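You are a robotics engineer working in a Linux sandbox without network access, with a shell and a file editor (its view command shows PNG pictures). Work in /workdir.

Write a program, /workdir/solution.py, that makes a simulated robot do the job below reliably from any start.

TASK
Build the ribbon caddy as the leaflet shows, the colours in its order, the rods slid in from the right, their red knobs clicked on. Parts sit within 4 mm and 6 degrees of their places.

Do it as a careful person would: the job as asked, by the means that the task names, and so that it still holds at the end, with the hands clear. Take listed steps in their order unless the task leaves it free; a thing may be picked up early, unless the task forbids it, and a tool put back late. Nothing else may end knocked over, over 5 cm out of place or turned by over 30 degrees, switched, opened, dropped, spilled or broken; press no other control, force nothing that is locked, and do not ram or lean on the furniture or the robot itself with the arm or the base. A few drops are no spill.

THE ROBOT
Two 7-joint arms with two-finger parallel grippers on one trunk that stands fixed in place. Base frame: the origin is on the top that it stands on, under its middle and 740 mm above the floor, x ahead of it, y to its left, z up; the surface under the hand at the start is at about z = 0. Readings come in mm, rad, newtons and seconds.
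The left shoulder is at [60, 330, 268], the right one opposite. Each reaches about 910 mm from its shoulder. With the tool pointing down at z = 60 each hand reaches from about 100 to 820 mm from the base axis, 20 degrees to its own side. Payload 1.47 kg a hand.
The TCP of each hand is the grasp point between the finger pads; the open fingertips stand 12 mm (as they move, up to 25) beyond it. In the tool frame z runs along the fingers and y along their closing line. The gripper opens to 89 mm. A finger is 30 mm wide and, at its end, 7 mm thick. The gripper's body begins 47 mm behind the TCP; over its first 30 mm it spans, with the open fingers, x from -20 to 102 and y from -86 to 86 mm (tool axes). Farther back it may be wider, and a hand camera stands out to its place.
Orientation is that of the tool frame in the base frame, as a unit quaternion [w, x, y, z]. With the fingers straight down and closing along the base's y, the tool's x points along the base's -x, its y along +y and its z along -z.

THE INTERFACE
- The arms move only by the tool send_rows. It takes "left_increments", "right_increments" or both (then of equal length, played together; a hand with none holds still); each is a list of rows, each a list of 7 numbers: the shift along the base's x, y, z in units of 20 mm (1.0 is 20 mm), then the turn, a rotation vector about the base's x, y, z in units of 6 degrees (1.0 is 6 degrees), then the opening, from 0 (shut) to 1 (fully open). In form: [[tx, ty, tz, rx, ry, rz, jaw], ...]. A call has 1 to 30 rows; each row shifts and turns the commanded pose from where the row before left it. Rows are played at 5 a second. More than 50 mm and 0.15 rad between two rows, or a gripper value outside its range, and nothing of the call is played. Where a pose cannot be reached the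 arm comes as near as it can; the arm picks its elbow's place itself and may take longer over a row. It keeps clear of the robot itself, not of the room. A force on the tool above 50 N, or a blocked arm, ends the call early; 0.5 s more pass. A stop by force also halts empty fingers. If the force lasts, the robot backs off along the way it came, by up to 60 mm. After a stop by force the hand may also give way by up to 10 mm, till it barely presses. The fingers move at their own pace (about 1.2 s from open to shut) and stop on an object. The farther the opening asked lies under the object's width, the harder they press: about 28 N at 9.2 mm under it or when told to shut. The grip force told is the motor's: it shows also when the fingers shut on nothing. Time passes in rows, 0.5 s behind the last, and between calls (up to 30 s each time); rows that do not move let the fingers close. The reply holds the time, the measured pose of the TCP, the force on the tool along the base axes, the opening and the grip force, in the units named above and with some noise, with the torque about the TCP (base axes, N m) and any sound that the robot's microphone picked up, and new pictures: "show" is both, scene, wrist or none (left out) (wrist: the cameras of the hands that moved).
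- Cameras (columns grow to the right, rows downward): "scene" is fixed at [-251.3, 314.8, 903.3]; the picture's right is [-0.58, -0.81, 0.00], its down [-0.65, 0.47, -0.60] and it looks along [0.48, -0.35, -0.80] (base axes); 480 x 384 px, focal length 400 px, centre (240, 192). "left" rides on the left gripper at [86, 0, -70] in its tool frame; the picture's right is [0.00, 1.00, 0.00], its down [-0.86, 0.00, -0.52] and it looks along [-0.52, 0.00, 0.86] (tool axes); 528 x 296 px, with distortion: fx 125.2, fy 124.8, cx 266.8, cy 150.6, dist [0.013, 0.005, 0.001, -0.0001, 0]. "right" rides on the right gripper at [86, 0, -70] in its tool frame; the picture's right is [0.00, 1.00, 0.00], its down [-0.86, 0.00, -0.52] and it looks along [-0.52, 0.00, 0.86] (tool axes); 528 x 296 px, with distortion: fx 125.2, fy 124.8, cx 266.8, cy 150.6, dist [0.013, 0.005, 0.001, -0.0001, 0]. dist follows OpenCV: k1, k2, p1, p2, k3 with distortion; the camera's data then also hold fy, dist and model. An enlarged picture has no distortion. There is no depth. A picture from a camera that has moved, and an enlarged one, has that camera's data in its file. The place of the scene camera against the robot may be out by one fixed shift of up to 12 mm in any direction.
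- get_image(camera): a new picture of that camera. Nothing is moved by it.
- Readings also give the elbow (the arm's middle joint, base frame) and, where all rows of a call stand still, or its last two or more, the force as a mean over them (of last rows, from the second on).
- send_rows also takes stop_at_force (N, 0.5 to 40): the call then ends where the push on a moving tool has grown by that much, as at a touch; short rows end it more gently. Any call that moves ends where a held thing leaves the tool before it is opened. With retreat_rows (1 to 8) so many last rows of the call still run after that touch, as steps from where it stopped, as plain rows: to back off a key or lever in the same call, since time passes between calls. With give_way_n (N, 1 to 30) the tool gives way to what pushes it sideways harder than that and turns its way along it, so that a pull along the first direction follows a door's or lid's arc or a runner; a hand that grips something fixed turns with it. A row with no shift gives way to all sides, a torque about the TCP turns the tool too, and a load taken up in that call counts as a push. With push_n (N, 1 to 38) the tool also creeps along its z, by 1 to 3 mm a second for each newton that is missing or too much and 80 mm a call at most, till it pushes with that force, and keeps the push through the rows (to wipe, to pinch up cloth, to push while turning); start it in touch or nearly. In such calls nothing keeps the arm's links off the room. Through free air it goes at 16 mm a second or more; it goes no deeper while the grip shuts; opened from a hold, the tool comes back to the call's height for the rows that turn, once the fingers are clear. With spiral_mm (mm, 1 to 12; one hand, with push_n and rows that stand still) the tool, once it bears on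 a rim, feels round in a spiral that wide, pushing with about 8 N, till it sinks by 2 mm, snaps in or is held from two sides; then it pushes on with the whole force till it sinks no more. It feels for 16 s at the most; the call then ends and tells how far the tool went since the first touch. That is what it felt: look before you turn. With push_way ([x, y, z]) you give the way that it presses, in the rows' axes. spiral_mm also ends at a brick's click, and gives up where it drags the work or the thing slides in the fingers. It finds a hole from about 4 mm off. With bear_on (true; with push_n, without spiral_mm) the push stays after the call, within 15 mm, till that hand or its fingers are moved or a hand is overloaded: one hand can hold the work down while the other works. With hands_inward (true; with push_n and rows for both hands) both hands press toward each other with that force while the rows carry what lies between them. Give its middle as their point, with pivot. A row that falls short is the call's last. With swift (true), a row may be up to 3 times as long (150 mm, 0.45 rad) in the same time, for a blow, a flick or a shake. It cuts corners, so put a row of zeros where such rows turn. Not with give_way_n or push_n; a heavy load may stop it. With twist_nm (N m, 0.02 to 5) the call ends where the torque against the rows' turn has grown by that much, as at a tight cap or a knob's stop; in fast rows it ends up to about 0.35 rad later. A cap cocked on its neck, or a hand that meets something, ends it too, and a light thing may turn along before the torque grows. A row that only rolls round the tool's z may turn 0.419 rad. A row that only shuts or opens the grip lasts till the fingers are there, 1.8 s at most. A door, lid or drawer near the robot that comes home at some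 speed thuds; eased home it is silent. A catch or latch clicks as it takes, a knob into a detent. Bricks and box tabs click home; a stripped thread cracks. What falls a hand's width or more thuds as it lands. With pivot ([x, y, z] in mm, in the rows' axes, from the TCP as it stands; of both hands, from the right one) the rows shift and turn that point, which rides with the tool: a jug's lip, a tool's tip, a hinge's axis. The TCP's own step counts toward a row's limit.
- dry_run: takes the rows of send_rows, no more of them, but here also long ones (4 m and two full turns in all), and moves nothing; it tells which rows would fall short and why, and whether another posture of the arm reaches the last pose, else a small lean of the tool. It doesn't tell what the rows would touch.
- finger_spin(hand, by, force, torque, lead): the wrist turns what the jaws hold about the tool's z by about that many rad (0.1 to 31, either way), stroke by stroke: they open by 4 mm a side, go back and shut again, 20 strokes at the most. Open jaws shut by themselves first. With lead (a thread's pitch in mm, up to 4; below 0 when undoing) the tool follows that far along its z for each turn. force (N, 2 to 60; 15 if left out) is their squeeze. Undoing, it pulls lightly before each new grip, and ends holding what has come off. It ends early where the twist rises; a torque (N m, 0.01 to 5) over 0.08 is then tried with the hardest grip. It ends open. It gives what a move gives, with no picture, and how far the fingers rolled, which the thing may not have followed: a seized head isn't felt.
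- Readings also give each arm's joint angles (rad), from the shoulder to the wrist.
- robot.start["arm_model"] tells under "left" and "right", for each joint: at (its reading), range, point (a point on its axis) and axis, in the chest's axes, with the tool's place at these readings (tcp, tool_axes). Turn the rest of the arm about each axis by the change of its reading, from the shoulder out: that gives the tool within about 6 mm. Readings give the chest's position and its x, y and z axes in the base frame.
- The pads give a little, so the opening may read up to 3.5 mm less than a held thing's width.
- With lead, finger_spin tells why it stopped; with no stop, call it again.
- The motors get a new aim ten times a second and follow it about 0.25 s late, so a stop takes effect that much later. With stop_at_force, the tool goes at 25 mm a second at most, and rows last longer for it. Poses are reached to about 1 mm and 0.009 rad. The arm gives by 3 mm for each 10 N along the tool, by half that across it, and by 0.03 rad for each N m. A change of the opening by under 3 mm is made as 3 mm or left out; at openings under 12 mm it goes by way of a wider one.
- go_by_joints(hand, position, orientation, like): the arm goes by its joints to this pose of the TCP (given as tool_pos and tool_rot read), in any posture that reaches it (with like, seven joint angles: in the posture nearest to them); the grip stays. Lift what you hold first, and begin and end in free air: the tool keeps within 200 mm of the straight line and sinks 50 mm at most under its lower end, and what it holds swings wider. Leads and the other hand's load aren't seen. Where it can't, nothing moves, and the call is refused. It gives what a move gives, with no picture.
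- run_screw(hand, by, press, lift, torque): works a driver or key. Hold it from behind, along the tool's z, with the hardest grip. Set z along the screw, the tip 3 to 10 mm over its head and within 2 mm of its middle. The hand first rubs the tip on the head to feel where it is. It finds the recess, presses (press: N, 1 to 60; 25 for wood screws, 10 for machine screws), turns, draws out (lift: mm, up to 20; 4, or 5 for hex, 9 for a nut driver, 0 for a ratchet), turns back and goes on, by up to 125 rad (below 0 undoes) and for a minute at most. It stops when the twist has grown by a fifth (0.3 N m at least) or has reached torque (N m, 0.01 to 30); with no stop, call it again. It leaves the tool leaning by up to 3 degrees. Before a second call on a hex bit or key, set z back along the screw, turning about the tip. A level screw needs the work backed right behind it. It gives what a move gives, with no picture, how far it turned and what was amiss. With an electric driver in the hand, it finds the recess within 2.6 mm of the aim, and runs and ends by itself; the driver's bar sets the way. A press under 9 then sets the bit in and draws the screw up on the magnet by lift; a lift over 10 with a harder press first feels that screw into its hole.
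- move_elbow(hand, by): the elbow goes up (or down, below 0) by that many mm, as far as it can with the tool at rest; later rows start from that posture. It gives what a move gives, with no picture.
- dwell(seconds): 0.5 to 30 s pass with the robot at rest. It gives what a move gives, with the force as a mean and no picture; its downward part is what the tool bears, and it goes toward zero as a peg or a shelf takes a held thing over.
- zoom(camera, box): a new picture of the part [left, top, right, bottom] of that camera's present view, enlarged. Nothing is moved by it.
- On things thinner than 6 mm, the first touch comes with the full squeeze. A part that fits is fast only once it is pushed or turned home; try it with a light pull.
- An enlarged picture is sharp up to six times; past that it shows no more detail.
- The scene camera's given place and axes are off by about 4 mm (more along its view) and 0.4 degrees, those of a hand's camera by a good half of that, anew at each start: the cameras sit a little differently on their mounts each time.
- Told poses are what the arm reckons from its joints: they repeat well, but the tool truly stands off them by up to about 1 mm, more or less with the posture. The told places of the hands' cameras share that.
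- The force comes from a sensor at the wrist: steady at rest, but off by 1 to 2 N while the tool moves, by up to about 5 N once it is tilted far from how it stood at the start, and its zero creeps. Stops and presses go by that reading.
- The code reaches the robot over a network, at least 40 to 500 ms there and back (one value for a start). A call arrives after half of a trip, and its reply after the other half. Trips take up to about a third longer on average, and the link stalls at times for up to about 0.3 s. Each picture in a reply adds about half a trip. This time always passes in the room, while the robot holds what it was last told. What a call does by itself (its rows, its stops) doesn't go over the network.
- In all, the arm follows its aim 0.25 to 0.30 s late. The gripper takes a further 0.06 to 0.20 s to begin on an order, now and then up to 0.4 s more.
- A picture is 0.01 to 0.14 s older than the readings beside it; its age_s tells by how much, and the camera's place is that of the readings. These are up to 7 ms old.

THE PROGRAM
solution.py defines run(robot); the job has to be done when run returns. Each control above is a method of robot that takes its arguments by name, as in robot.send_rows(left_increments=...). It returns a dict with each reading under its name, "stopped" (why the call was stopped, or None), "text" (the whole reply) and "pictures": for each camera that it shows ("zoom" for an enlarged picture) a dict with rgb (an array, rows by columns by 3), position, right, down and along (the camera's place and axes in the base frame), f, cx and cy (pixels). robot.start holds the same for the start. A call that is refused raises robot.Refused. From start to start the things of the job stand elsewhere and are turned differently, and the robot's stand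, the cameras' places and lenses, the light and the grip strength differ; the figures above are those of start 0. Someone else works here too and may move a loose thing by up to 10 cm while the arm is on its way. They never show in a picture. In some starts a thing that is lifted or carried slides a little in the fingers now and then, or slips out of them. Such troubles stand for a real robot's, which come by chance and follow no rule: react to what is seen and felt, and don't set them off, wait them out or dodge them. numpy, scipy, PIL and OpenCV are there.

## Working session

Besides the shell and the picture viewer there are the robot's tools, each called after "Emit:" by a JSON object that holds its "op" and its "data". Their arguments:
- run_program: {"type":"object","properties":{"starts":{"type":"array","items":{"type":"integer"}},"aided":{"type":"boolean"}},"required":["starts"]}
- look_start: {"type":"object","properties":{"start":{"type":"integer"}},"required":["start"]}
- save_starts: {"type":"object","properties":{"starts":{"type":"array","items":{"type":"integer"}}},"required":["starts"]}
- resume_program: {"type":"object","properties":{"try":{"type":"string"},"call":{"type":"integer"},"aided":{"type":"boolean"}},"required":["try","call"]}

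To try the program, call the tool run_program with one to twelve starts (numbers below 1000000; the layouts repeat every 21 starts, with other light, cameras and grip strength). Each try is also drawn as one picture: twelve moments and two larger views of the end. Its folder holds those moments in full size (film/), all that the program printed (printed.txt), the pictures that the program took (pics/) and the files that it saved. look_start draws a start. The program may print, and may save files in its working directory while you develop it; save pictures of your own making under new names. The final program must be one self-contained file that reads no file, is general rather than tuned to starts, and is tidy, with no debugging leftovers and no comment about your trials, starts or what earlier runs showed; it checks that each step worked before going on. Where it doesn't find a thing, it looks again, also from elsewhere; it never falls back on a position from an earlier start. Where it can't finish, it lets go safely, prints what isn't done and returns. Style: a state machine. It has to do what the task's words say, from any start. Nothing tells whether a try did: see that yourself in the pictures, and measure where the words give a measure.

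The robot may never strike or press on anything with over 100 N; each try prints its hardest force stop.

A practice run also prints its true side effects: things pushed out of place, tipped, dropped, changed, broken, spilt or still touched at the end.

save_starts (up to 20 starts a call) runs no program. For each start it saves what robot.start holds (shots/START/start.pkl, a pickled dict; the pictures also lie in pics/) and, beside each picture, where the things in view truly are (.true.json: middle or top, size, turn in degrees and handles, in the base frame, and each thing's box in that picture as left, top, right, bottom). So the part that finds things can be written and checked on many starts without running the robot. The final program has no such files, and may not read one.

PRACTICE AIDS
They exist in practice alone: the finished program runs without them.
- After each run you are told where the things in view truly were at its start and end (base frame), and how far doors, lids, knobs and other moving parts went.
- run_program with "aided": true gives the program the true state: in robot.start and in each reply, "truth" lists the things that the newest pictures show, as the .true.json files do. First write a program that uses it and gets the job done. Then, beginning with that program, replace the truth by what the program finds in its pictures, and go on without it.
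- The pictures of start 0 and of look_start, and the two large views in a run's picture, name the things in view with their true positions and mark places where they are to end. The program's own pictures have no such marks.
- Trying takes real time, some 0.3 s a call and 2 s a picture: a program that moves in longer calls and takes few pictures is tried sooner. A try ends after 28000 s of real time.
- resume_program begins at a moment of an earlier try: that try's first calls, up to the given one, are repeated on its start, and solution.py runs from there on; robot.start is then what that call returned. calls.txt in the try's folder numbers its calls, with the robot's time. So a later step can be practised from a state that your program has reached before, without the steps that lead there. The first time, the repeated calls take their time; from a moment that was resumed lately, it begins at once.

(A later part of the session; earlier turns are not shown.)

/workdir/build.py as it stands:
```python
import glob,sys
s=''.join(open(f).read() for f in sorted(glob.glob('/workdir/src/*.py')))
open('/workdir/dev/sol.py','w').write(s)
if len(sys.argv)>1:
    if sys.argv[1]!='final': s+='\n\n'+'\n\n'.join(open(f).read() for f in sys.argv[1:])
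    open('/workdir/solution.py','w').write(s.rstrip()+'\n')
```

```bash
cd /workdir && cat src/50_arm.py src/55_room.py; cat dev/trace.py
```

```text
# ---------------------------------------------------------------------------
# The robot: readings, moves and pictures
# ---------------------------------------------------------------------------

CARRY_HEIGHT = 108.0


def hover_over(tool, rise, backwards=0.5):
    """Where the open fingers come from and go back to: higher by rise, in the plane of their pads."""
    closing = tool[:3, 1]
    way = Z - closing * closing[2] - backwards * tool[:3, 2]
    return shift(way * rise / way[2]) @ tool


class Setback(Exception):
    """A step did not work; the state machine decides what to do about it."""

    blame = 12.0  # what it adds to the cost of trying the step in the same way again
    doubted = None


class OutOfReach(Setback):
    """An arm could not get to where it was sent."""

    blame = 80.0

    def __init__(self, arm):
        super().__init__(f"the {arm.side} hand could not reach its aim")


class Refusal(Setback):
    """The robot refused a call and did not move."""


class Lost(Setback):
    """Things are not where they were believed to be, so the table has to be looked over again."""

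    def __init__(self, part, how):
        super().__init__(f"the {part.name} {how}")
        self.doubted = part


class Arm:
    """One arm with its gripper and its camera."""

    def __init__(self, robot, side):
        start = robot.start
        self.robot, self.side = robot, side
        self.kinematics = Kinematics(start["arm_model"][side], np.round(start["chest position"]))
        self.outward = np.sign(self.kinematics.shoulder[1])
        x, y, _ = self.kinematics.shoulder + (280, self.outward * 280, 0)
        self.parked = next(self.kinematics.postures(tool_down(x, y, 360, self.outward * 90)))
        self.other = None
        self.load = None
        self.clicked = False
        self._read(start)
        self.opening = self.width
        self.lens = start["pictures"][side]
        self.picture_size = np.array(self.lens["rgb"].shape[1::-1], float)
        self.told_mount = inverse(self.pose) @ camera_pose(self.lens)
        self.mount = Offset(Offset.MOUNT)
        self.table_tint = TABLE_TINT

    def _read(self, reply):
        w, x, y, z = reply[self.side + "_tool_rot"]
        self.pose = shift(reply[self.side + "_tool_pos"])
        self.pose[:3, :3] = Rotation.from_quat([x, y, z, w]).as_matrix()
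        self.joints = np.array(reply[self.side + "_joint angles"])
        self.width = reply[self.side + "_width"]
        self.force = np.array(reply[self.side + "_contact_force"])
        if self.load:
            self.load.pose = self.pose @ self.load.in_hand

    def call(self, control, **arguments):
        """Use a control of the robot and take the readings of both arms from its reply."""
        try:
            reply = getattr(self.robot, control)(**arguments)
        except self.robot.Refused as refusal:
            raise Refusal(f"{control} was refused: {refusal}") from refusal
        self._read(reply)
        self.other._read(reply)
        self.clicked |= bool(re.search(r"heard:.*(snap|click)", reply["text"]))
        for arm in (self, self.other):
            if arm.load and arm.width < arm.load.grip.width - 5:
                part, arm.load = arm.load, None
                raise Lost(part, "slipped out of the fingers")
        return reply

    def gripper(self):
        return Thing("gripper", gripper_shape(round(self.width)), pose=self.pose)

    def rest(self, seconds=0.5):
        return self.call("dwell", seconds=seconds)

    def rows(self, start, end, speed):
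        """Equal rows along the straight line between two poses."""
        way, rotvec = place(end) - place(start), rotvec_between(start, end)
        count = int(np.clip(np.ceil(max(np.linalg.norm(way) / (speed / 5), np.linalg.norm(rotvec) / 0.06)), 1, 28))
        return [[*(way / count / 20).tolist(), *(np.degrees(rotvec) / count / 6).tolist(), self._jaw()]] * count

    def still_rows(self, count):
        return [[0.0] * 6 + [self._jaw()]] * count

    def _jaw(self):
        return float(np.clip(self.opening / FULL_OPENING, 0, 1))

    def play(self, rows, **options):
        return self.call("send_rows", **{self.side + "_increments": rows}, **options)

    def glide(self, target, speed=100.0, **options):
        """Go straight to the target; tells why the move was stopped, or None."""
        return self.play(self.rows(self.pose, target, speed) + self.still_rows(2), **options)["stopped"]

    def move(self, target, speed=100.0):
        """Go straight to the target through free air."""
        for _ in range(2):
            stopped = self.glide(target, speed)
            if stopped:
                raise Setback(stopped)
            if distance(self.pose, target) < 3 and angle_between(self.pose, target) < 2:
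                return
        raise OutOfReach(self)

    def settle(self, target):
        """Go straight to the target through free air and take out what error remains."""
        self.move(target, 60.0)
        for _ in range(3):
            if distance(self.pose, target) < 0.3 and angle_between(self.pose, target) < 0.15:
                return
            self.glide(between(self.pose, target, 0.7))

    def feel(self, target, force, speed=15.0):
        """Go towards the target till the tool meets this force; tells by how far it stopped short."""
        way = unit(place(target) - place(self.pose))
        reply = self.play(self.rows(self.pose, target, speed) + self.still_rows(2), stop_at_force=force)
        if "out of reach" in reply["text"]:
            raise OutOfReach(self)
        return float((place(target) - place(self.pose)) @ way)

    def thread(self, poses, force):
        """Follow poses from the first, where the tool stands, unless it meets this force; tells if it got through."""
        for start, end in itertools.pairwise(poses):
            start = shift(0.5 * (place(self.pose) - place(start))) @ start
            if self.play(self.rows(start, end, 20.0) + self.still_rows(1), stop_at_force=force)["stopped"]:
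                return False
        return True

    def press_against_other(self, way, most):
        """Push this way, giving to sideways forces while the other hand stands its ground, till there is a click."""
        other, stand, unloaded = self.other, self.other.pose, self.force
        for _ in range(25):
            force = self.force - unloaded
            if self.clicked or -force @ way > most:
                return
            steps = {self: 2.5 * way + 0.2 * (force - way * (force @ way)), other: place(stand) - place(other.pose)}
            self.call("send_rows", **{arm.side + "_increments": arm.rows(np.eye(4), shift(step), 100.0)
                                      + arm.still_rows(4) for arm, step in steps.items()})

    def ease(self, way):
        """Give way to the push that the tool feels along this way."""
        give = 0.4 * np.clip(self.force @ way - 1, 0, 35)
        self.play(self.rows(np.eye(4), shift(give * way), 40.0) + self.still_rows(2))

    def withdraw(self, way):
        """Back off this way from what the shut fingers push, then rise clear."""
        self.ease(way)
        self.move(shift(10 * way) @ self.pose, 40.0)
        self.move(hover_over(self.pose, 80))

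    def take(self, part, grip, part_turn):
        """Make the part between the shut fingers the load; the other hand, if it holds it too, lets go."""
        part.in_hand, part.grip, self.load = inverse(self.pose) @ part.pose @ part_turn, grip, part
        if self.other.load is part:
            self.other.load = None
            self.other.get_clear()

    def let_go(self, pose):
        """Leave the load where it now rests, at this pose, and rise clear of it."""
        part, self.load = self.load, None
        part.pose = pose
        self.set_opening(part.grip.width + 5)
        self.move(hover_over(self.pose, CARRY_HEIGHT - part.lowest()))

    def get_clear(self):
        """Rise from among the things on the table, or from what the other hand holds, with nothing but the load."""
        rise = CARRY_HEIGHT - (self.load.lowest() if self.load else self.pose[2, 3] - 30)
        if self.other.load and self.other.load.gap(moved_balls(self.pose, finger_balls(self.width))) < 40:
            rise = max(rise, 60)
        if rise < 5:
            return
        if not self.load and self.opening < self.width - 3:
            self.set_opening(self.width + 6)
        top = shift(0, 0, rise) @ self.pose if self.load else hover_over(self.pose, rise)
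        try:
            self.move(top, 50.0)
        except OutOfReach:
            self.move(shift(0.5 * rise * unit((place(top) - self.kinematics.shoulder) * (1, 1, 0))) @ top, 50.0)

    def search(self, way):
        """Feel round for the opening that the load has missed, and press it in."""
        self.play(self.still_rows(10), push_n=6, push_way=way.tolist(), spiral_mm=2.5)
        self.ease(-way)

    def set_opening(self, width):
        self.opening = width
        self.play(self.still_rows(4))

    def swing(self, joints, piece=1.3):
        """Go to a posture along the straight line between joint angles; in shorter pieces where one is refused."""
        pieces = int(np.abs(joints - self.joints)[:6].max() / piece) + 1 + (piece < 1)
        for posture in np.linspace(self.joints, joints, pieces + 1)[1:]:
            pose = self.kinematics.tool_pose(posture)
            x, y, z, w = Rotation.from_matrix(pose[:3, :3]).as_quat().tolist()
            try:
                stopped = self.call("go_by_joints", hand=self.side, position=place(pose).tolist(),
                                    orientation=[w, x, y, z], like=posture.tolist())["stopped"]
            except Refusal:
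                if piece > 0.2:
                    self.swing(posture, piece / 3)
                else:
                    self.move(pose)
            else:
                if stopped:
                    raise Setback(stopped)

    def pixels(self, points, pose):
        """Roughly where the hand's camera would show these points, with the tool at this pose."""
        local = apply(inverse(pose @ self.told_mount), np.atleast_2d(points))
        return self.lens["f"] * local[:, :2] / np.maximum(local[:, 2:], 10) + (self.lens["cx"], self.lens["cy"])

    def look(self, points, border=1.15, offset=None):
        """A picture from the hand's camera, enlarged as far as it still shows all these points."""
        pixels, size = self.pixels(points, self.pose), self.picture_size
        low, high = np.clip(pixels.min(0), 0, size), np.clip(pixels.max(0), 0, size)
        half = size / 2 * np.clip(border * ((high - low) / size).max(), 1 / 6, 0.9)
        middle = np.clip((low + high) / 2, half, size - half)
        try:
            reply = self.robot.zoom(camera=self.side, box=np.r_[middle - half, middle + half].tolist())
        except self.robot.Refused as refusal:
            raise Refusal(f"zoom was refused: {refusal}") from refusal
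        return View(reply["pictures"]["zoom"], self, offset)


# ---------------------------------------------------------------------------
# Keeping clear: which postures are free, and the ways between them
# ---------------------------------------------------------------------------

class Room:
    """The two arms and what stands on the table."""

    SWIVELS = (0.0, 0.5, -0.5)
    TRAVEL_GAP = 14.0

    def __init__(self, robot):
        self.left, self.right = self.arms = Arm(robot, "left"), Arm(robot, "right")
        self.left.other, self.right.other = self.right, self.left
        self.guards = np.vstack([moved_balls(shift(arm.kinematics.shoulder), GUARD_BALLS) for arm in self.arms])
        self.things, self.furniture = [], []

    def known(self):
        return [thing for thing in self.things + self.furniture if thing.pose is not None]

    def loads(self):
        return [arm.load for arm in self.arms if arm.load]

    def gap(self, balls, spare=(), table=True):
        """The least room between the balls and the table or what stands on it, other than the spared things."""
        least = (balls[:, 2] - balls[:, 3]).min() if table else 100.0
        for thing in self.known():
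            if thing not in (*spare, *self.loads()):
                if (np.linalg.norm(balls[:, :3] - thing.middle(), axis=1) - balls[:, 3]).min() < (
                        least + thing.shape.radius):
                    least = min(least, thing.gap(balls))
        return least

    def hand_fits(self, pose, width, spare=(), may_touch=False):
        """Whether the hand has room to work at this pose."""
        return (self.gap(moved_balls(pose, body_balls(width)), spare) > (2 if may_touch else 5)
                and self.gap(moved_balls(pose, finger_balls(width)), spare) > (-5 if may_touch else 0.3))

    @staticmethod
    def arm_balls(arm, joints, width=None):
        """The balls of the links, and those of the hand with what it holds."""
        links, tool = arm.kinematics.balls(joints)
        hand = hand_balls(arm.width if width is None else width)
        if arm.load:
            hand = np.vstack([hand, moved_balls(arm.load.in_hand, arm.load.shape.balls)])
        return links, moved_balls(tool, hand)

    def own_slack(self, arm, joints, width):
        """The room to spare between the arm, at this opening, and itself, the post and the things on the table."""
        (links, hand), tool = self.arm_balls(arm, joints, width), arm.kinematics.tool_pose(joints)
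        forearm = np.vstack(links[4:])
        gripper = moved_balls(tool, np.vstack([finger_balls(width), body_balls(width)]))
        fixed = np.vstack([POST_BALLS, arm.other.kinematics.links[0]])
        return min(ball_gap(gripper, self.guards), ball_gap(hand, links[0]), ball_gap(hand, np.vstack(links[1:4])) - 15,
                   ball_gap(np.vstack(links[5:]), np.vstack(links[:2])) - 15,
                   ball_gap(moved_balls(tool, CAMERA_BALL), forearm) - 15,
                   ball_gap(np.vstack([*links[2:], hand]), fixed) - 20, self.gap(forearm) - 25)

    def mutual_slack(self, arm, joints, other_joints):
        """The room to spare between the two arms, whose bulky upper parts get a wider berth."""
        both = self.arm_balls(arm, joints), self.arm_balls(arm.other, other_joints)
        return ball_gap(*(np.vstack([links[1], np.vstack(links[2:4]) + (0, 0, 0, 30), *links[4:], hand])
                          for links, hand in both)) - 25

    def slack(self, arm, joints):
        """The room to spare all round, were the arm to pass through this posture at speed."""
        return min(self.gap(self.arm_balls(arm, joints)[1]) - self.TRAVEL_GAP, self.own_slack(arm, joints, arm.width),
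                   self.mutual_slack(arm, joints, arm.other.joints))

    def reach(self, arm, poses, width):
        """Postures in which the arm can pass straight through these poses at this opening, or None."""
        kinematics = arm.kinematics
        for swivel in self.SWIVELS:
            for joints in kinematics.postures(poses[-1], swivel):
                postures = []
                for pose in poses[::-1]:
                    joints = kinematics.follow(joints, pose)
                    if joints is None or min(self.own_slack(arm, joints, width),
                                             self.mutual_slack(arm, joints, arm.other.parked)) < 3:
                        break
                    postures.insert(0, joints)
                else:
                    return postures
        return None

    @staticmethod
    def detours(arm, goal):
        """Postures by way of which the arm may get to the goal: lifted ones first, then ones drawn by chance."""
        kinematics, ends, chance = arm.kinematics, (arm.joints, goal), np.random.default_rng(0)
        for joints in ends:
            lifted = kinematics.follow(joints, shift(0, 0, 110) @ kinematics.tool_pose(joints))
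            if lifted is not None:
                yield lifted
        for joints in ends:
            yield np.r_[joints[0], -0.45, 0, 2.1, 0, 1.5, joints[6]]
        for spread in np.linspace(0.1, 0.6, 120):
            joints = ends[0] + chance.random(7) * (ends[1] - ends[0]) + chance.normal(0, spread, 7)
            joints[3] -= spread
            if kinematics.is_easy(joints):
                yield joints

    def route(self, arm, goal):
        """Postures that lead to the goal along free straight lines between joint angles, or None."""
        least = min(0.0, self.slack(arm, arm.joints) - 3, max(self.slack(arm, goal) - 1, -9))

        def is_open(start, end):
            count = int((np.abs(end - start) * (14, 14, 14, 14, 9, 9, 5)).max()) + 2
            return all(self.slack(arm, joints) > least for joints in np.linspace(end, start, count))

        def way_to(stop, ways):
            shortest = sorted(ways, key=lambda way: np.abs(np.diff([*way, stop], axis=0)).sum())[:4]
            return next((way for way in shortest if is_open(way[-1], stop)), None)

        if not is_open(goal, goal):
            return None
        if is_open(arm.joints, goal):
            return [goal]
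        trees = [[arm.joints]], [[goal]]
        for stop in self.detours(arm, goal):
            there, back = ways = [way_to(stop, tree) for tree in trees]
            if there and back:
                return [*there[1:], stop, *back[::-1]]
            for tree, way in zip(trees, ways):
                if way:
                    tree.append([*way, stop])
        return None

    def travel(self, arm, goal, then=()):
        """Go to a posture; the other arm first leaves if it is in the way of that or of the postures to come."""
        apart = all(self.mutual_slack(arm, joints, arm.other.joints) > 0 for joints in (goal, *then))
        route = self.route(arm, goal) if apart else None
        if route is None:
            self.park(arm.other)
            route = self.route(arm, goal)
        self.drive(arm, route)

    def park(self, arm):
        """Take the arm out of the way; the other one goes first if it hems this one in."""
        route = self.route(arm, arm.parked)
        if route is None:
            self.drive(arm.other, self.route(arm.other, arm.other.parked))
        self.drive(arm, route or self.route(arm, arm.parked))

    @staticmethod
    def drive(arm, route):
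        if route is None:
            raise Setback(f"there is no free way for the {arm.side} arm")
        for joints in route:
            if np.abs(joints - arm.joints).max() > 0.02:
                arm.swing(joints)


import pickle,time,os,sys,traceback,io
np.set_printoptions(precision=2,suppress=True,linewidth=200)
CFG=eval(open('/workdir/dev/cfg.txt').read())
LOG=open('log.txt','w',buffering=1);N=[0];CALLS=[0];LAST={}
def log(*a): print(*a,file=LOG)
def tw(T): return np.r_[T[:3,3],np.degrees(rotvec_between(np.eye(4),T))]
def dbg(view,things,others,name):
    k=2;im=cv2.resize(view.rgb[...,::-1],None,fx=k,fy=k,interpolation=cv2.INTER_CUBIC)
    for t in things:
        P,px,n,sc=view.outline(t,[o for o in others if o is not t])
        if not len(P): continue
        out=view.edges(px,n,np.maximum(2/sc,2),t.edge_colour)
        for p,o,s in zip(px,out,sc):
            c=(255,0,255) if np.isnan(o) else (0,255,0) if abs(o*s)<0.3+0.5*s else (0,0,255)
            cv2.circle(im,tuple(np.round(((p+.5)*k-.5)*16).astype(int)),18,c,-1,cv2.LINE_AA,4)
    N[0]+=1;cv2.imwrite('d%03d.jpg'%N[0],im)
    pickle.dump(dict(tint=view.arm.table_tint,grippers=[(a.width,g.pose) for a,g in zip((view.arm,view.arm.other),view.grippers)],rgb=view.rgb,camera=view.camera,f=view.focal,c=view.centre,things=[(t.name,t.colour,t.pose) for t in things]),open('d%03d.pkl'%N[0],'wb'))
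    return N[0]
class Spy:
    def __init__(s,r): s.r=r;s.start=r.start;s.Refused=r.Refused
    def __getattr__(s,n):
        def f(**k):
            try: r=getattr(s.r,n)(**k)
            except s.Refused as e:
                log("   REFUSED",n,e,k.get("like") and np.array(k["like"]));raise
            CALLS[0]+=1
            if r.get('truth'): LAST['truth']=r['truth']
            if 'time_s' in r: LAST['t']=r['time_s']
            if 'left_moment' in r: LAST['left']=np.array(r['left_moment']);LAST['right']=np.array(r['right_moment'])
            odd=[l for l in r['text'].split('\n') if l and not l.startswith(('time_s','left_','right_','chest','left joints','right joints','every row','stopped in row','head pan'))] if n!='zoom' else []
            st=r['stopped'] if r['stopped'] and 'as much as was asked' not in r['stopped'] else ''
            if odd or st: log('   TEXT',CALLS[0],n,st,odd)
            return r
        return f
def wrapm(cls,name,after):
    old=getattr(cls,name)
    def f(self,*a,**k):
        g=after(self,*a,**k);next(g)
        try: r=old(self,*a,**k)
        except Exception as e:
            try: g.send(e)
            except StopIteration: pass
            raise
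        try: g.send(r)
        except StopIteration: pass
        return r
    setattr(cls,name,f)
def t_feel(a,target,force,*x,**k):
    r=yield
    log('   feel',a.side,force,'N short',r if isinstance(r,Exception) else round(r,1),'off',tw(inverse(target)@a.pose),'F',a.force,'M',LAST.get(a.side),'w',a.width)
wrapm(Arm,'feel',t_feel)
_fit=fit
def fit(doubts,views,*a,**k):
    r=_fit(doubts,views,*a,**k);LAST['fit']=r;return r
def t_look(a,*x,**k):
    LAST['view']=yield
wrapm(Arm,'look',t_look)
_bf=best_fit
def best_fit(*a):
    LAST['bf']=_bf(*a);return LAST['bf']
def t_confirm(e,part,*x,**k):
    old=part.pose;LAST['bf']=(-1,-1);r=yield
    log('   confirm',part.name,'%.2f fill %.2f'%LAST['bf'],tw(inverse(old)@part.pose),'d',dbg(LAST['view'],[part],e.in_sight(),''))
wrapm(Eyes,'confirm',t_confirm)
def t_measure(e,part,base,doubt,views,*x,**k):
    op,ob=part.pose,base.pose;r=yield
    r=LAST['fit']
    log('   measure base %.2f'%r.get(base,-1),tw(inverse(ob)@base.pose),'part %.2f fill %.2f'%(r.get(part,-1),fill(part,views,e.in_sight())),tw(inverse(op)@part.pose),'rel',place(inverse(base.pose)@part.pose),'lean',np.array([tw(t.lean.pose)[4] for t in e.room.things if t.carrier]).round(1),'d',[dbg(v,[base,part],e.in_sight(),'') for v in views])
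wrapm(Eyes,'measure',t_measure)
def t_cfind(c,t,st,*x,**k):
    shape,colour=t.shape,t.name;r=yield
    if not isinstance(r,Exception): log('   find',colour,len(c.views),' | '.join('%.2f %s s%d'%(m,apply(p,shape.middle).round(),t.kind.stances.index(q)) for m,p,q in r))
wrapm(Chart,'find',t_cfind)
def t_slide(e,arm,views):
    old=arm.load.pose;t0=time.process_time();r=yield
    if time.process_time()-t0>1.5: log('   slide search cpu %.0f'%(time.process_time()-t0),tw(inverse(old)@arm.load.pose))
wrapm(Eyes,'follow_slide',t_slide)
G=globals()
class P(pickle.Pickler):
    def persistent_id(s,o):
        if isinstance(o,Spy): return 'robot'
        if isinstance(o,(Kind,Shape)) or (isinstance(o,type) and G.get(o.__name__) is o and o is not Rotation):
            for k,v in G.items():
                if v is o: return k
        if isinstance(o,Grip):
            for k,v in G.items():
                if isinstance(v,Kind) and o in v.grips: return '%s.grips[%d]'%(k,v.grips.index(o))
        if isinstance(o,State): return 'State.'+o.name
def restore(f,robot):
    class U(pickle.Unpickler):
        def persistent_load(s,p): return robot if p=='robot' else eval(p,G)
    r=U(open(f,'rb')).load()
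    for t in r[0].room.things:
        if isinstance(t,Part) and not hasattr(t,'lean'): t.lean=Offset(Offset.LEAN)
    return r
def run(robot):
    robot=Spy(robot)
    if robot.start['time_s']>1:
        job,state,CALLS[0]=min((restore('/workdir/runs/'+f,robot) for f in CFG['resume'].split()),key=lambda r:sum(np.abs(a.joints-robot.start[a.side+'_joint angles']).sum() for a in r[0].room.arms))
        for a in job.room.arms: a._read(robot.start)
        CALLS[0]=CFG.get('call',CALLS[0])
    else:
        job,state=Job(robot),State.SURVEY
        if CFG.get('seats'): job.seats=[job.seats[i] for i in CFG['seats']]
    if 'hook' in G: hook(job,robot)
    n0=len(job.open_seats())
    while state is not State.DONE:
        if state.name in CFG.get('dump',('CHOOSE','FIND_PARTS','RECOVER','CLICK_KNOB','PUSH_ROD','ALIGN')):
            v=job.eyes.views
            if state.name not in('FIND_PARTS','RECOVER'): job.eyes.views=[]
            try: P(open('s%04d_%s.pkl'%(CALLS[0],state.name),'wb')).dump((job,state,CALLS[0]))
            except Exception as e: log('nodump',e)
            job.eyes.views=v
        if state.name==CFG.get('stop') or n0-len(job.open_seats())>=CFG.get('more',99): break
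        t0=time.process_time();log('[%d %.0fs] %s'%(CALLS[0],LAST.get('t',0),state.name));sb=job.setback
        new=job.step(state)
        if job.setback is not sb: log('  !!',state.name,job.setback)
        if time.process_time()-t0>5: log('   cpu %.0f'%(time.process_time()-t0))
        p=job.plan
        if new is State.APPROACH:
            log('  PLAN',p.part.name,p.part.middle().round(),'->',getattr(p.goal,'name','spot'),place(p.goal.pose).round(),p.arm.side,'grip',p.part.kind.grips.index(p.grip),'slant %.0f/%.0f'%(slant(p.grasp()),slant(p.goal.pose@p.last_turn@p.grip.pose)),p.pick_postures[-1],p.put_postures[-1])
        if state in (State.VERIFY,State.REVIEW) and p and LAST.get('truth') and p.part.pose is not None:
            t=min(LAST['truth'],key=lambda t:np.linalg.norm(t['centre']-p.part.middle()));log('   truth',t['name'],t['centre']-p.part.middle(),t['yaw'],t['tilt'])
        if state is State.FIND_PARTS and not os.path.exists('layout.pkl'): pickle.dump(((job.eyes.low[1]+job.eyes.high[1])/2,[(t.kind.name,t.colour,t.pose) for t in [job.base]+job.parts]),open('layout.pkl','wb'))
        state=new
    log('END',CALLS[0],LAST.get('t'),'missing',[s.name for s in job.open_seats()])

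_li=Lost.__init__
Lost.__init__=lambda s,p,*h: _li(s,p,*h) if h else Setback.__init__(s,p)
```

```bash
cd /workdir && cp -r src /tmp/src_bak7 && echo "dict()" > dev/cfg.txt && python3 build.py && python3 build.py dev/trace.py && (time python3 dev/fake.py 16) 2>&1 | tail -15; cat src/65_eyes.py
```

```text
The ribbon caddy is built.
layout 16 robot s 1039 real 153 base [295. 100.   0.] -97 missing []

real	2m34.037s
user	3m21.310s
sys	0m4.009s
# ---------------------------------------------------------------------------
# Looking: the survey of the table, the search for parts and close measurements
# ---------------------------------------------------------------------------

def around(azimuths, ranges):
    """Places for a camera relative to what it looks at, each with a cost: azimuths come with theirs."""
    return [(cost + (out + up) / 10, apply(turn(Z, azimuth), (out, 0, up)))
            for azimuth, cost in azimuths for out, up in ranges]


def nearby(pose, step):
    """The pose, and those a step away from it on all sides."""
    return [shift(x, y) @ pose for x in (0, step, -step) for y in (0, step, -step)]


class Eyes:
    """Takes the hands' cameras to where they see best, and tells from their pictures where the parts are."""

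    SURE, LIKELY, DOUBTFUL = 0.6, 0.4, 0.15
    STATIONS = ((230, 570), (400, 440), (290, 310), (190, 170), (400, 130), (240, 20))

    def __init__(self, room):
        self.room, self.views, self.surveys = room, [], 0
        self.low, self.high = np.array([-70.0, -860]), np.array([760.0, 860])
        upright = turn(Y, -90)
        self.screens = [Thing("post", POST, pose=upright)]
        self.screens += [Thing("column", COLUMN, pose=shift(*arm.kinematics.shoulder[:2]) @ upright)
                         for arm in room.arms]

    def in_sight(self):
        """What may hide a part."""
        return self.screens + [thing for thing in self.room.known() if thing.colour]

    def chart(self, views, point=None, size=0.0):
        if point is None:
            return Chart(views, self.low, self.high, self.screens)
        return Chart(views, np.maximum(point[:2] - size, self.low), np.minimum(point[:2] + size, self.high),
                     self.screens)

    def go_and_see(self, points, places, watcher=None, then=()):
        """Take a free hand to the cheapest of the places from which it sees the points; gives that arm.

        A watcher keeps clear of the postures in then, which the other arm is about to take.
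        """
        room, point, options = self.room, np.mean(points, axis=0), []
        for arm in [watcher] if watcher else [arm for arm in room.arms if not arm.load]:
            blinds = self.screens + [arm.other.gripper()]
            for cost, offset in places:
                if any(blind.hit(point + offset, np.array(points)).min() < 0.85 for blind in blinds):
                    continue
                for yaw in range(0, 360, 30):
                    tool = tool_down(*(point + offset), heading(offset) + yaw) @ shift(-place(arm.told_mount))
                    middle, *ends = arm.pixels([point, *points], tool) / arm.picture_size - 0.5
                    to_fingers = unit(-offset) @ unit(place(tool) - point - offset)
                    if np.abs(middle).max() < 0.36 and middle[1] < 0.05 and np.abs(ends).max() < 0.44:
                        options.append((cost + 150 * max(to_fingers - 0.6, 0) + 100 * max(-0.2 - middle[1], 0)
                                        + (distance(tool, arm.pose) + angle_between(tool, arm.pose)) / 40, arm, tool))
        for _, arm, tool in sorted(options, key=lambda option: option[0]):
            joints = next(arm.kinematics.postures(tool), None) if room.gap(moved_balls(
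                tool, hand_balls(arm.width))) > room.TRAVEL_GAP else None
            others = [arm.other.joints, *then] if watcher else [arm.other.parked]
            if joints is None or min(room.own_slack(arm, joints, arm.width),
                                     *(room.mutual_slack(arm, joints, other) for other in others)) < 5:
                continue
            if not watcher or room.route(arm, joints):
                room.travel(arm, joints)
                arm.rest()
                return arm
        raise Setback("no hand can get to a place to look from")

    def survey(self):
        """Picture the whole table from above, each hand its own side, and each time from other places."""
        room, self.views = self.room, []
        aside = apply(turn(Z, 110 * self.surveys), (35 * (self.surveys > 0), 0, 0))[:2]
        self.surveys += 1
        for arm in room.arms:
            out = arm.outward
            for x, y in [(360, 690), *np.add(self.STATIONS, aside)]:
                postures = room.reach(arm, [tool_down(x, out * (y - 86), 370, out * 90)], arm.width)
                if postures and (not arm.load or room.route(arm, postures[0])):
                    room.travel(arm, postures[0])
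                    arm.rest()
                    self.views.append(arm.look([(x, out * (y + 125), 0), (x, out * (y - 350), 0)], 1.0))
                    self.views[-1].grippers += [Thing("load", load.shape, pose=load.pose) for load in room.loads()]
            inner = [table_tint(view.rgb)[:2] for view in self.views
                     if view.arm is arm and abs(view.camera[1, 3]) < 450]
            arm.table_tint = np.median(inner, axis=0) if inner else arm.table_tint

    def find_furniture(self):
        """Find the table's ends and the leaflet, to keep both the search and the hands off them."""
        chart = self.chart(self.views)
        table = chart.layer("table", 0) > 0.4
        xs, ys = chart.grid[table.mean(1) > 0.15, 0, 0], chart.grid[0, table.mean(0) > 0.25, 1]
        if not len(xs) or not len(ys):
            raise Setback("the table was not recognised")
        self.low, self.high = np.array([xs.min(), ys.min()]), np.array([xs.max() - 100, ys.max()])
        self.room.furniture = [Thing("beyond the table", BEYOND_TABLE, pose=shift(0, y))
                               for y in (ys.min() - 470, ys.max() + 430)]
        self.room.furniture.append(Thing("wall", WALL, pose=shift(xs.max() - 10, 0)))
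        paper = (chart.layer("cream", 8) > 0.4) & (chart.grid[..., 0] > 420)
        paper &= (chart.grid[..., 1] > ys.min() + 100) & (chart.grid[..., 1] < ys.max() - 100)
        labels, count = ndimage.label(ndimage.binary_closing(ndimage.binary_opening(paper, iterations=2), iterations=4))
        if count:
            cells = chart.grid[labels == 1 + np.bincount(labels.ravel())[1:].argmax()]
            front = cells[cells[:, 0] < cells[:, 0].min() + 50]
            pose = shift(front[:, 0].min(), (front[:, 1].min() + front[:, 1].max()) / 2)
            self.screens.append(Thing("leaflet", LEAFLET, pose=pose))
            self.room.furniture.append(self.screens[-1])

    def calibrate(self, base):
        """Learn how the cameras sit on their mounts, by turning each above the base."""
        room, views = self.room, []
        for arm in room.arms[::-1]:
            azimuth = heading(base.middle() - arm.kinematics.shoulder)
            for yaw in (135, 45, -45, -135):
                postures = room.reach(arm, [tool_down(*base.middle()[:2], 230, azimuth + arm.outward * yaw)], arm.width)
                if postures:
                    room.travel(arm, postures[0])
                    arm.rest()
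                    views.append(arm.look(base.corners(), 1.08))
        mounts = [arm.mount for arm in room.arms]
        if fit({base: level_doubt(base, across=0)}, views, self.in_sight(), 8, mounts)[base] < 0.8:
            for mount in mounts:
                mount.pose = np.eye(4)
            raise Lost(base, "was not where it had been seen")

    def read_label(self, base):
        """Make the base's front the long side that bears the red label."""
        for half in sorted(HALF_TURNS, key=lambda half: (base.pose @ half)[0, 1]):
            pose = base.pose @ half
            front = heading(-pose[:3, 1])
            azimuths = [(front + off, abs(off)) for off in range(-60, 61, 20)]
            places = around(azimuths, ((150, 200), (90, 200), (200, 260)))
            try:
                arm = self.go_and_see(apply(pose, [(0, -95, 14)]), places)
            except Setback:
                continue
            label = apply(pose, block(np.linspace(-20, 20, 15), (-95,), np.linspace(10.5, 17.5, 5)))
            view = arm.look(label, 2.0)
            if view.likeness(sample(view.smooth, view.project(label)[0][None]), "label").mean() > 0.3:
                base.pose = pose
                return
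        raise Lost(base, "shows no label")

    def close_views(self, point, size, earlier=()):
        """The earlier views and two more, each from another side, of what lies within this size of a point."""
        views = list(earlier)
        for _ in range(2):
            taken = [heading(place(view.camera) - point) for view in views]
            azimuths = [(azimuth, -min((abs(wrap(azimuth - side)) / 3 for side in taken), default=0))
                        for azimuth in range(0, 360, 30)]
            arm = self.go_and_see([point], around(azimuths, ((130, 220), (60, 300), (200, 300))))
            views.append(arm.look([point + apply(turn(Z, angle), size * X) for angle in range(0, 360, 30)], 1.0))
        return views

    def watch(self, plan, tool, unlike=()):
        """Take the free hand to where it sees from the side what the plan's hand will lead in at this pose.

        It looks from another direction than the views in unlike did. Gives its arm.
        """
        leading = apply(tool @ plan.part.in_hand, plan.part.kind.leading)
        azimuths = [(heading(tool[:3, 1]) + off, abs(abs(wrap(off, 180)) - 20)) for off in range(0, 360, 20)]
        taken = [unit(place(view.camera) - leading.mean(0)) for view in unlike]
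        places = [(cost + sum(250 * max(unit(offset) @ way - 0.4, 0) for way in taken), offset)
                  for cost, offset in around(azimuths, ((170, 140), (150, 190), (230, 180), (300, 240)))]
        return self.go_and_see(leading, places, plan.arm.other, plan.put_postures)

    @staticmethod
    def pictures(arm, part, base, with_detail):
        """A picture of part and base together, and if asked a closer one of where the part will go in first."""
        whole = arm.look(np.vstack([part.corners(), base.corners()]), 1.05)
        if not with_detail:
            return [whole]
        detail = apply(part.pose, part.kind.leading) + block((-30, 30), (-30, 30), (-30, 30))
        return [whole, arm.look(detail, 1.0, whole.offset)]

    def is_still_there(self, part, chart):
        """Whether the survey shows the part where it is believed to be."""
        if part.seat:
            surface = [view.surface(part, self.in_sight()) for view in chart.nearest_views(part.middle())]
            return sum(map(len, surface)) < 30 or np.concatenate(surface).mean() > self.DOUBTFUL
        enough = self.LIKELY if part.kind is BASES else self.SURE
        return part.pose is not None and chart.merit(part, self.in_sight(), 5) >= enough

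    def places_in_holders(self, stance):
        """Poses in this stance in the known holders of its sort, and in those that may adjoin them in a row."""
        return [(holder.pose @ shift(2 * step * holder.shape.high * X), stance)
                for holder in self.room.known() if holder.shape is stance.holder for step in (-1, 0, 1)]

    def leads(self, part, chart, last_pose):
        """Where the part may be, best first: each a merit, a pose and a stance. Only as laid out is it ever sure."""
        stances, others = part.kind.stances, self.in_sight()
        hints = self.places_in_holders(stances[0])
        if not part.grip:
            yield from (lead for lead in chart.find(part, stances[:1], 2, others, hints) if lead[0] > self.DOUBTFUL)
        leads = chart.find(part, stances, 2, others, hints)
        leads += [] if last_pose is None else [(self.LIKELY, last_pose, stances[-1])]
        for merit, pose, stance in sorted(leads, key=lambda lead: -lead[0]):
            if merit > self.DOUBTFUL:
                yield self.DOUBTFUL, pose, stance

    def look_closely(self, part, pose, stance):
        """Follow a lead: gives the merit, the pose and the stance, if any, that close views bear out best."""
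        point, size, views = np.r_[apply(pose, part.shape.middle)[:2], 30], part.shape.radius + 80, []
        hints = [(guess, stance) for guess in nearby(pose, 12) if abs(pose[2, 3] - stance.pose[2, 3]) < 3]
        for _ in range(2):
            views = self.close_views(point, size, views)
            chart = self.chart(views, point, size)
            level = max(chart.find(part, part.kind.stances, 1, self.in_sight(), hints), default=(0, None, None))
            if level[0] > 0.75:
                return level
        merit, pose = chart.find_askew(part, pose, point, self.in_sight())
        return (merit - 0.1, pose, None) if merit - 0.1 > level[0] else level

    def find(self, part, chart, last_pose=None):
        """Find the part in the survey, looking more closely at doubtful places; tells whether it was found."""
        for merit, pose, stance in self.leads(part, chart, last_pose):
            if merit < self.SURE:
                merit, pose, stance = self.look_closely(part, pose, stance)
            if merit >= self.LIKELY:
                part.pose = pose
                if stance and stance.holder and not part.grip:
                    part.holder.pose = pose
                return True
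        return False

    def confirm(self, part, arm, reach):
        """Fit a part that should rest in this hand's view, within twice the reach of where it is believed to be.

        Where little of its outline shows, its colour has to do. Gives the view.
        """
        view = arm.look(part.corners(), 1.25)
        others = self.in_sight() + [thing for thing in self.room.known() if thing.shape is TRAY]
        if len(view.surface(part, others)) < 10:
            return view
        share, filled = 1.0, fill(part, [view], others)
        if len(view.outline(part, others)[0]) > 20:
            guesses = nearby(part.pose, 2 * reach)
            share, filled = best_fit(part, level_doubt(part, reach), guesses, [view], others, reach)
        if share < (0.55 if part.is_long() else 0.4) or filled < 0.3:
            raise Lost(part, "is not where it had been seen")
        return view

    def tell_ends(self, knob, view):
        """Make sure that a knob does not lie end for end; only a close view shows which end has the bevel."""
        found = []
        for guess in (knob.pose, knob.pose @ shift(2 * KNOB.middle) @ turn(Z, 180)):
            knob.pose = guess
            fit({knob: level_doubt(knob, 3)}, [view], self.in_sight(), 3)
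            found.append((Match(view, knob, self.in_sight(), 1.5).closeness(), knob.pose))
        if found[1][0] > found[0][0] + 0.06:
            raise Setback("the knob lies the other way round")
        knob.pose = found[0][1]

    def follow_slide(self, arm, views):
        """Fit the arm's load roughly; it may have slid or turned between the pads."""
        part = arm.load
        guesses = [arm.pose @ shift(along, 0, down) @ turn(Y, angle) @ part.in_hand
                   for angle in ((0, 9, -9) if part.is_long() else (0,))
                   for along in (0, 9, -9) for down in (0, 9, 18, -9)]
        best_fit(part, slide_doubt(part, 6.0), guesses, views, self.in_sight(), 7)

    def measure(self, part, base, doubt, views):
        """Fit the part and the base in the same pictures, so that the errors of the arms drop out.

        Tells whether the part was seen.
        """
        offsets = list(dict.fromkeys(view.offset for view in views))[1:]
        base.pose = flat_pose(*place(base.pose)[:2], heading(base.pose[:3, 0]))
        shares = fit({base: level_doubt(base, 2.0, 0.7, 0.15), part: doubt}, views, self.in_sight(), 5.0, offsets)
        return min(shares.values()) > 0.55 and fill(part, views, self.in_sight()) > 0.25
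```

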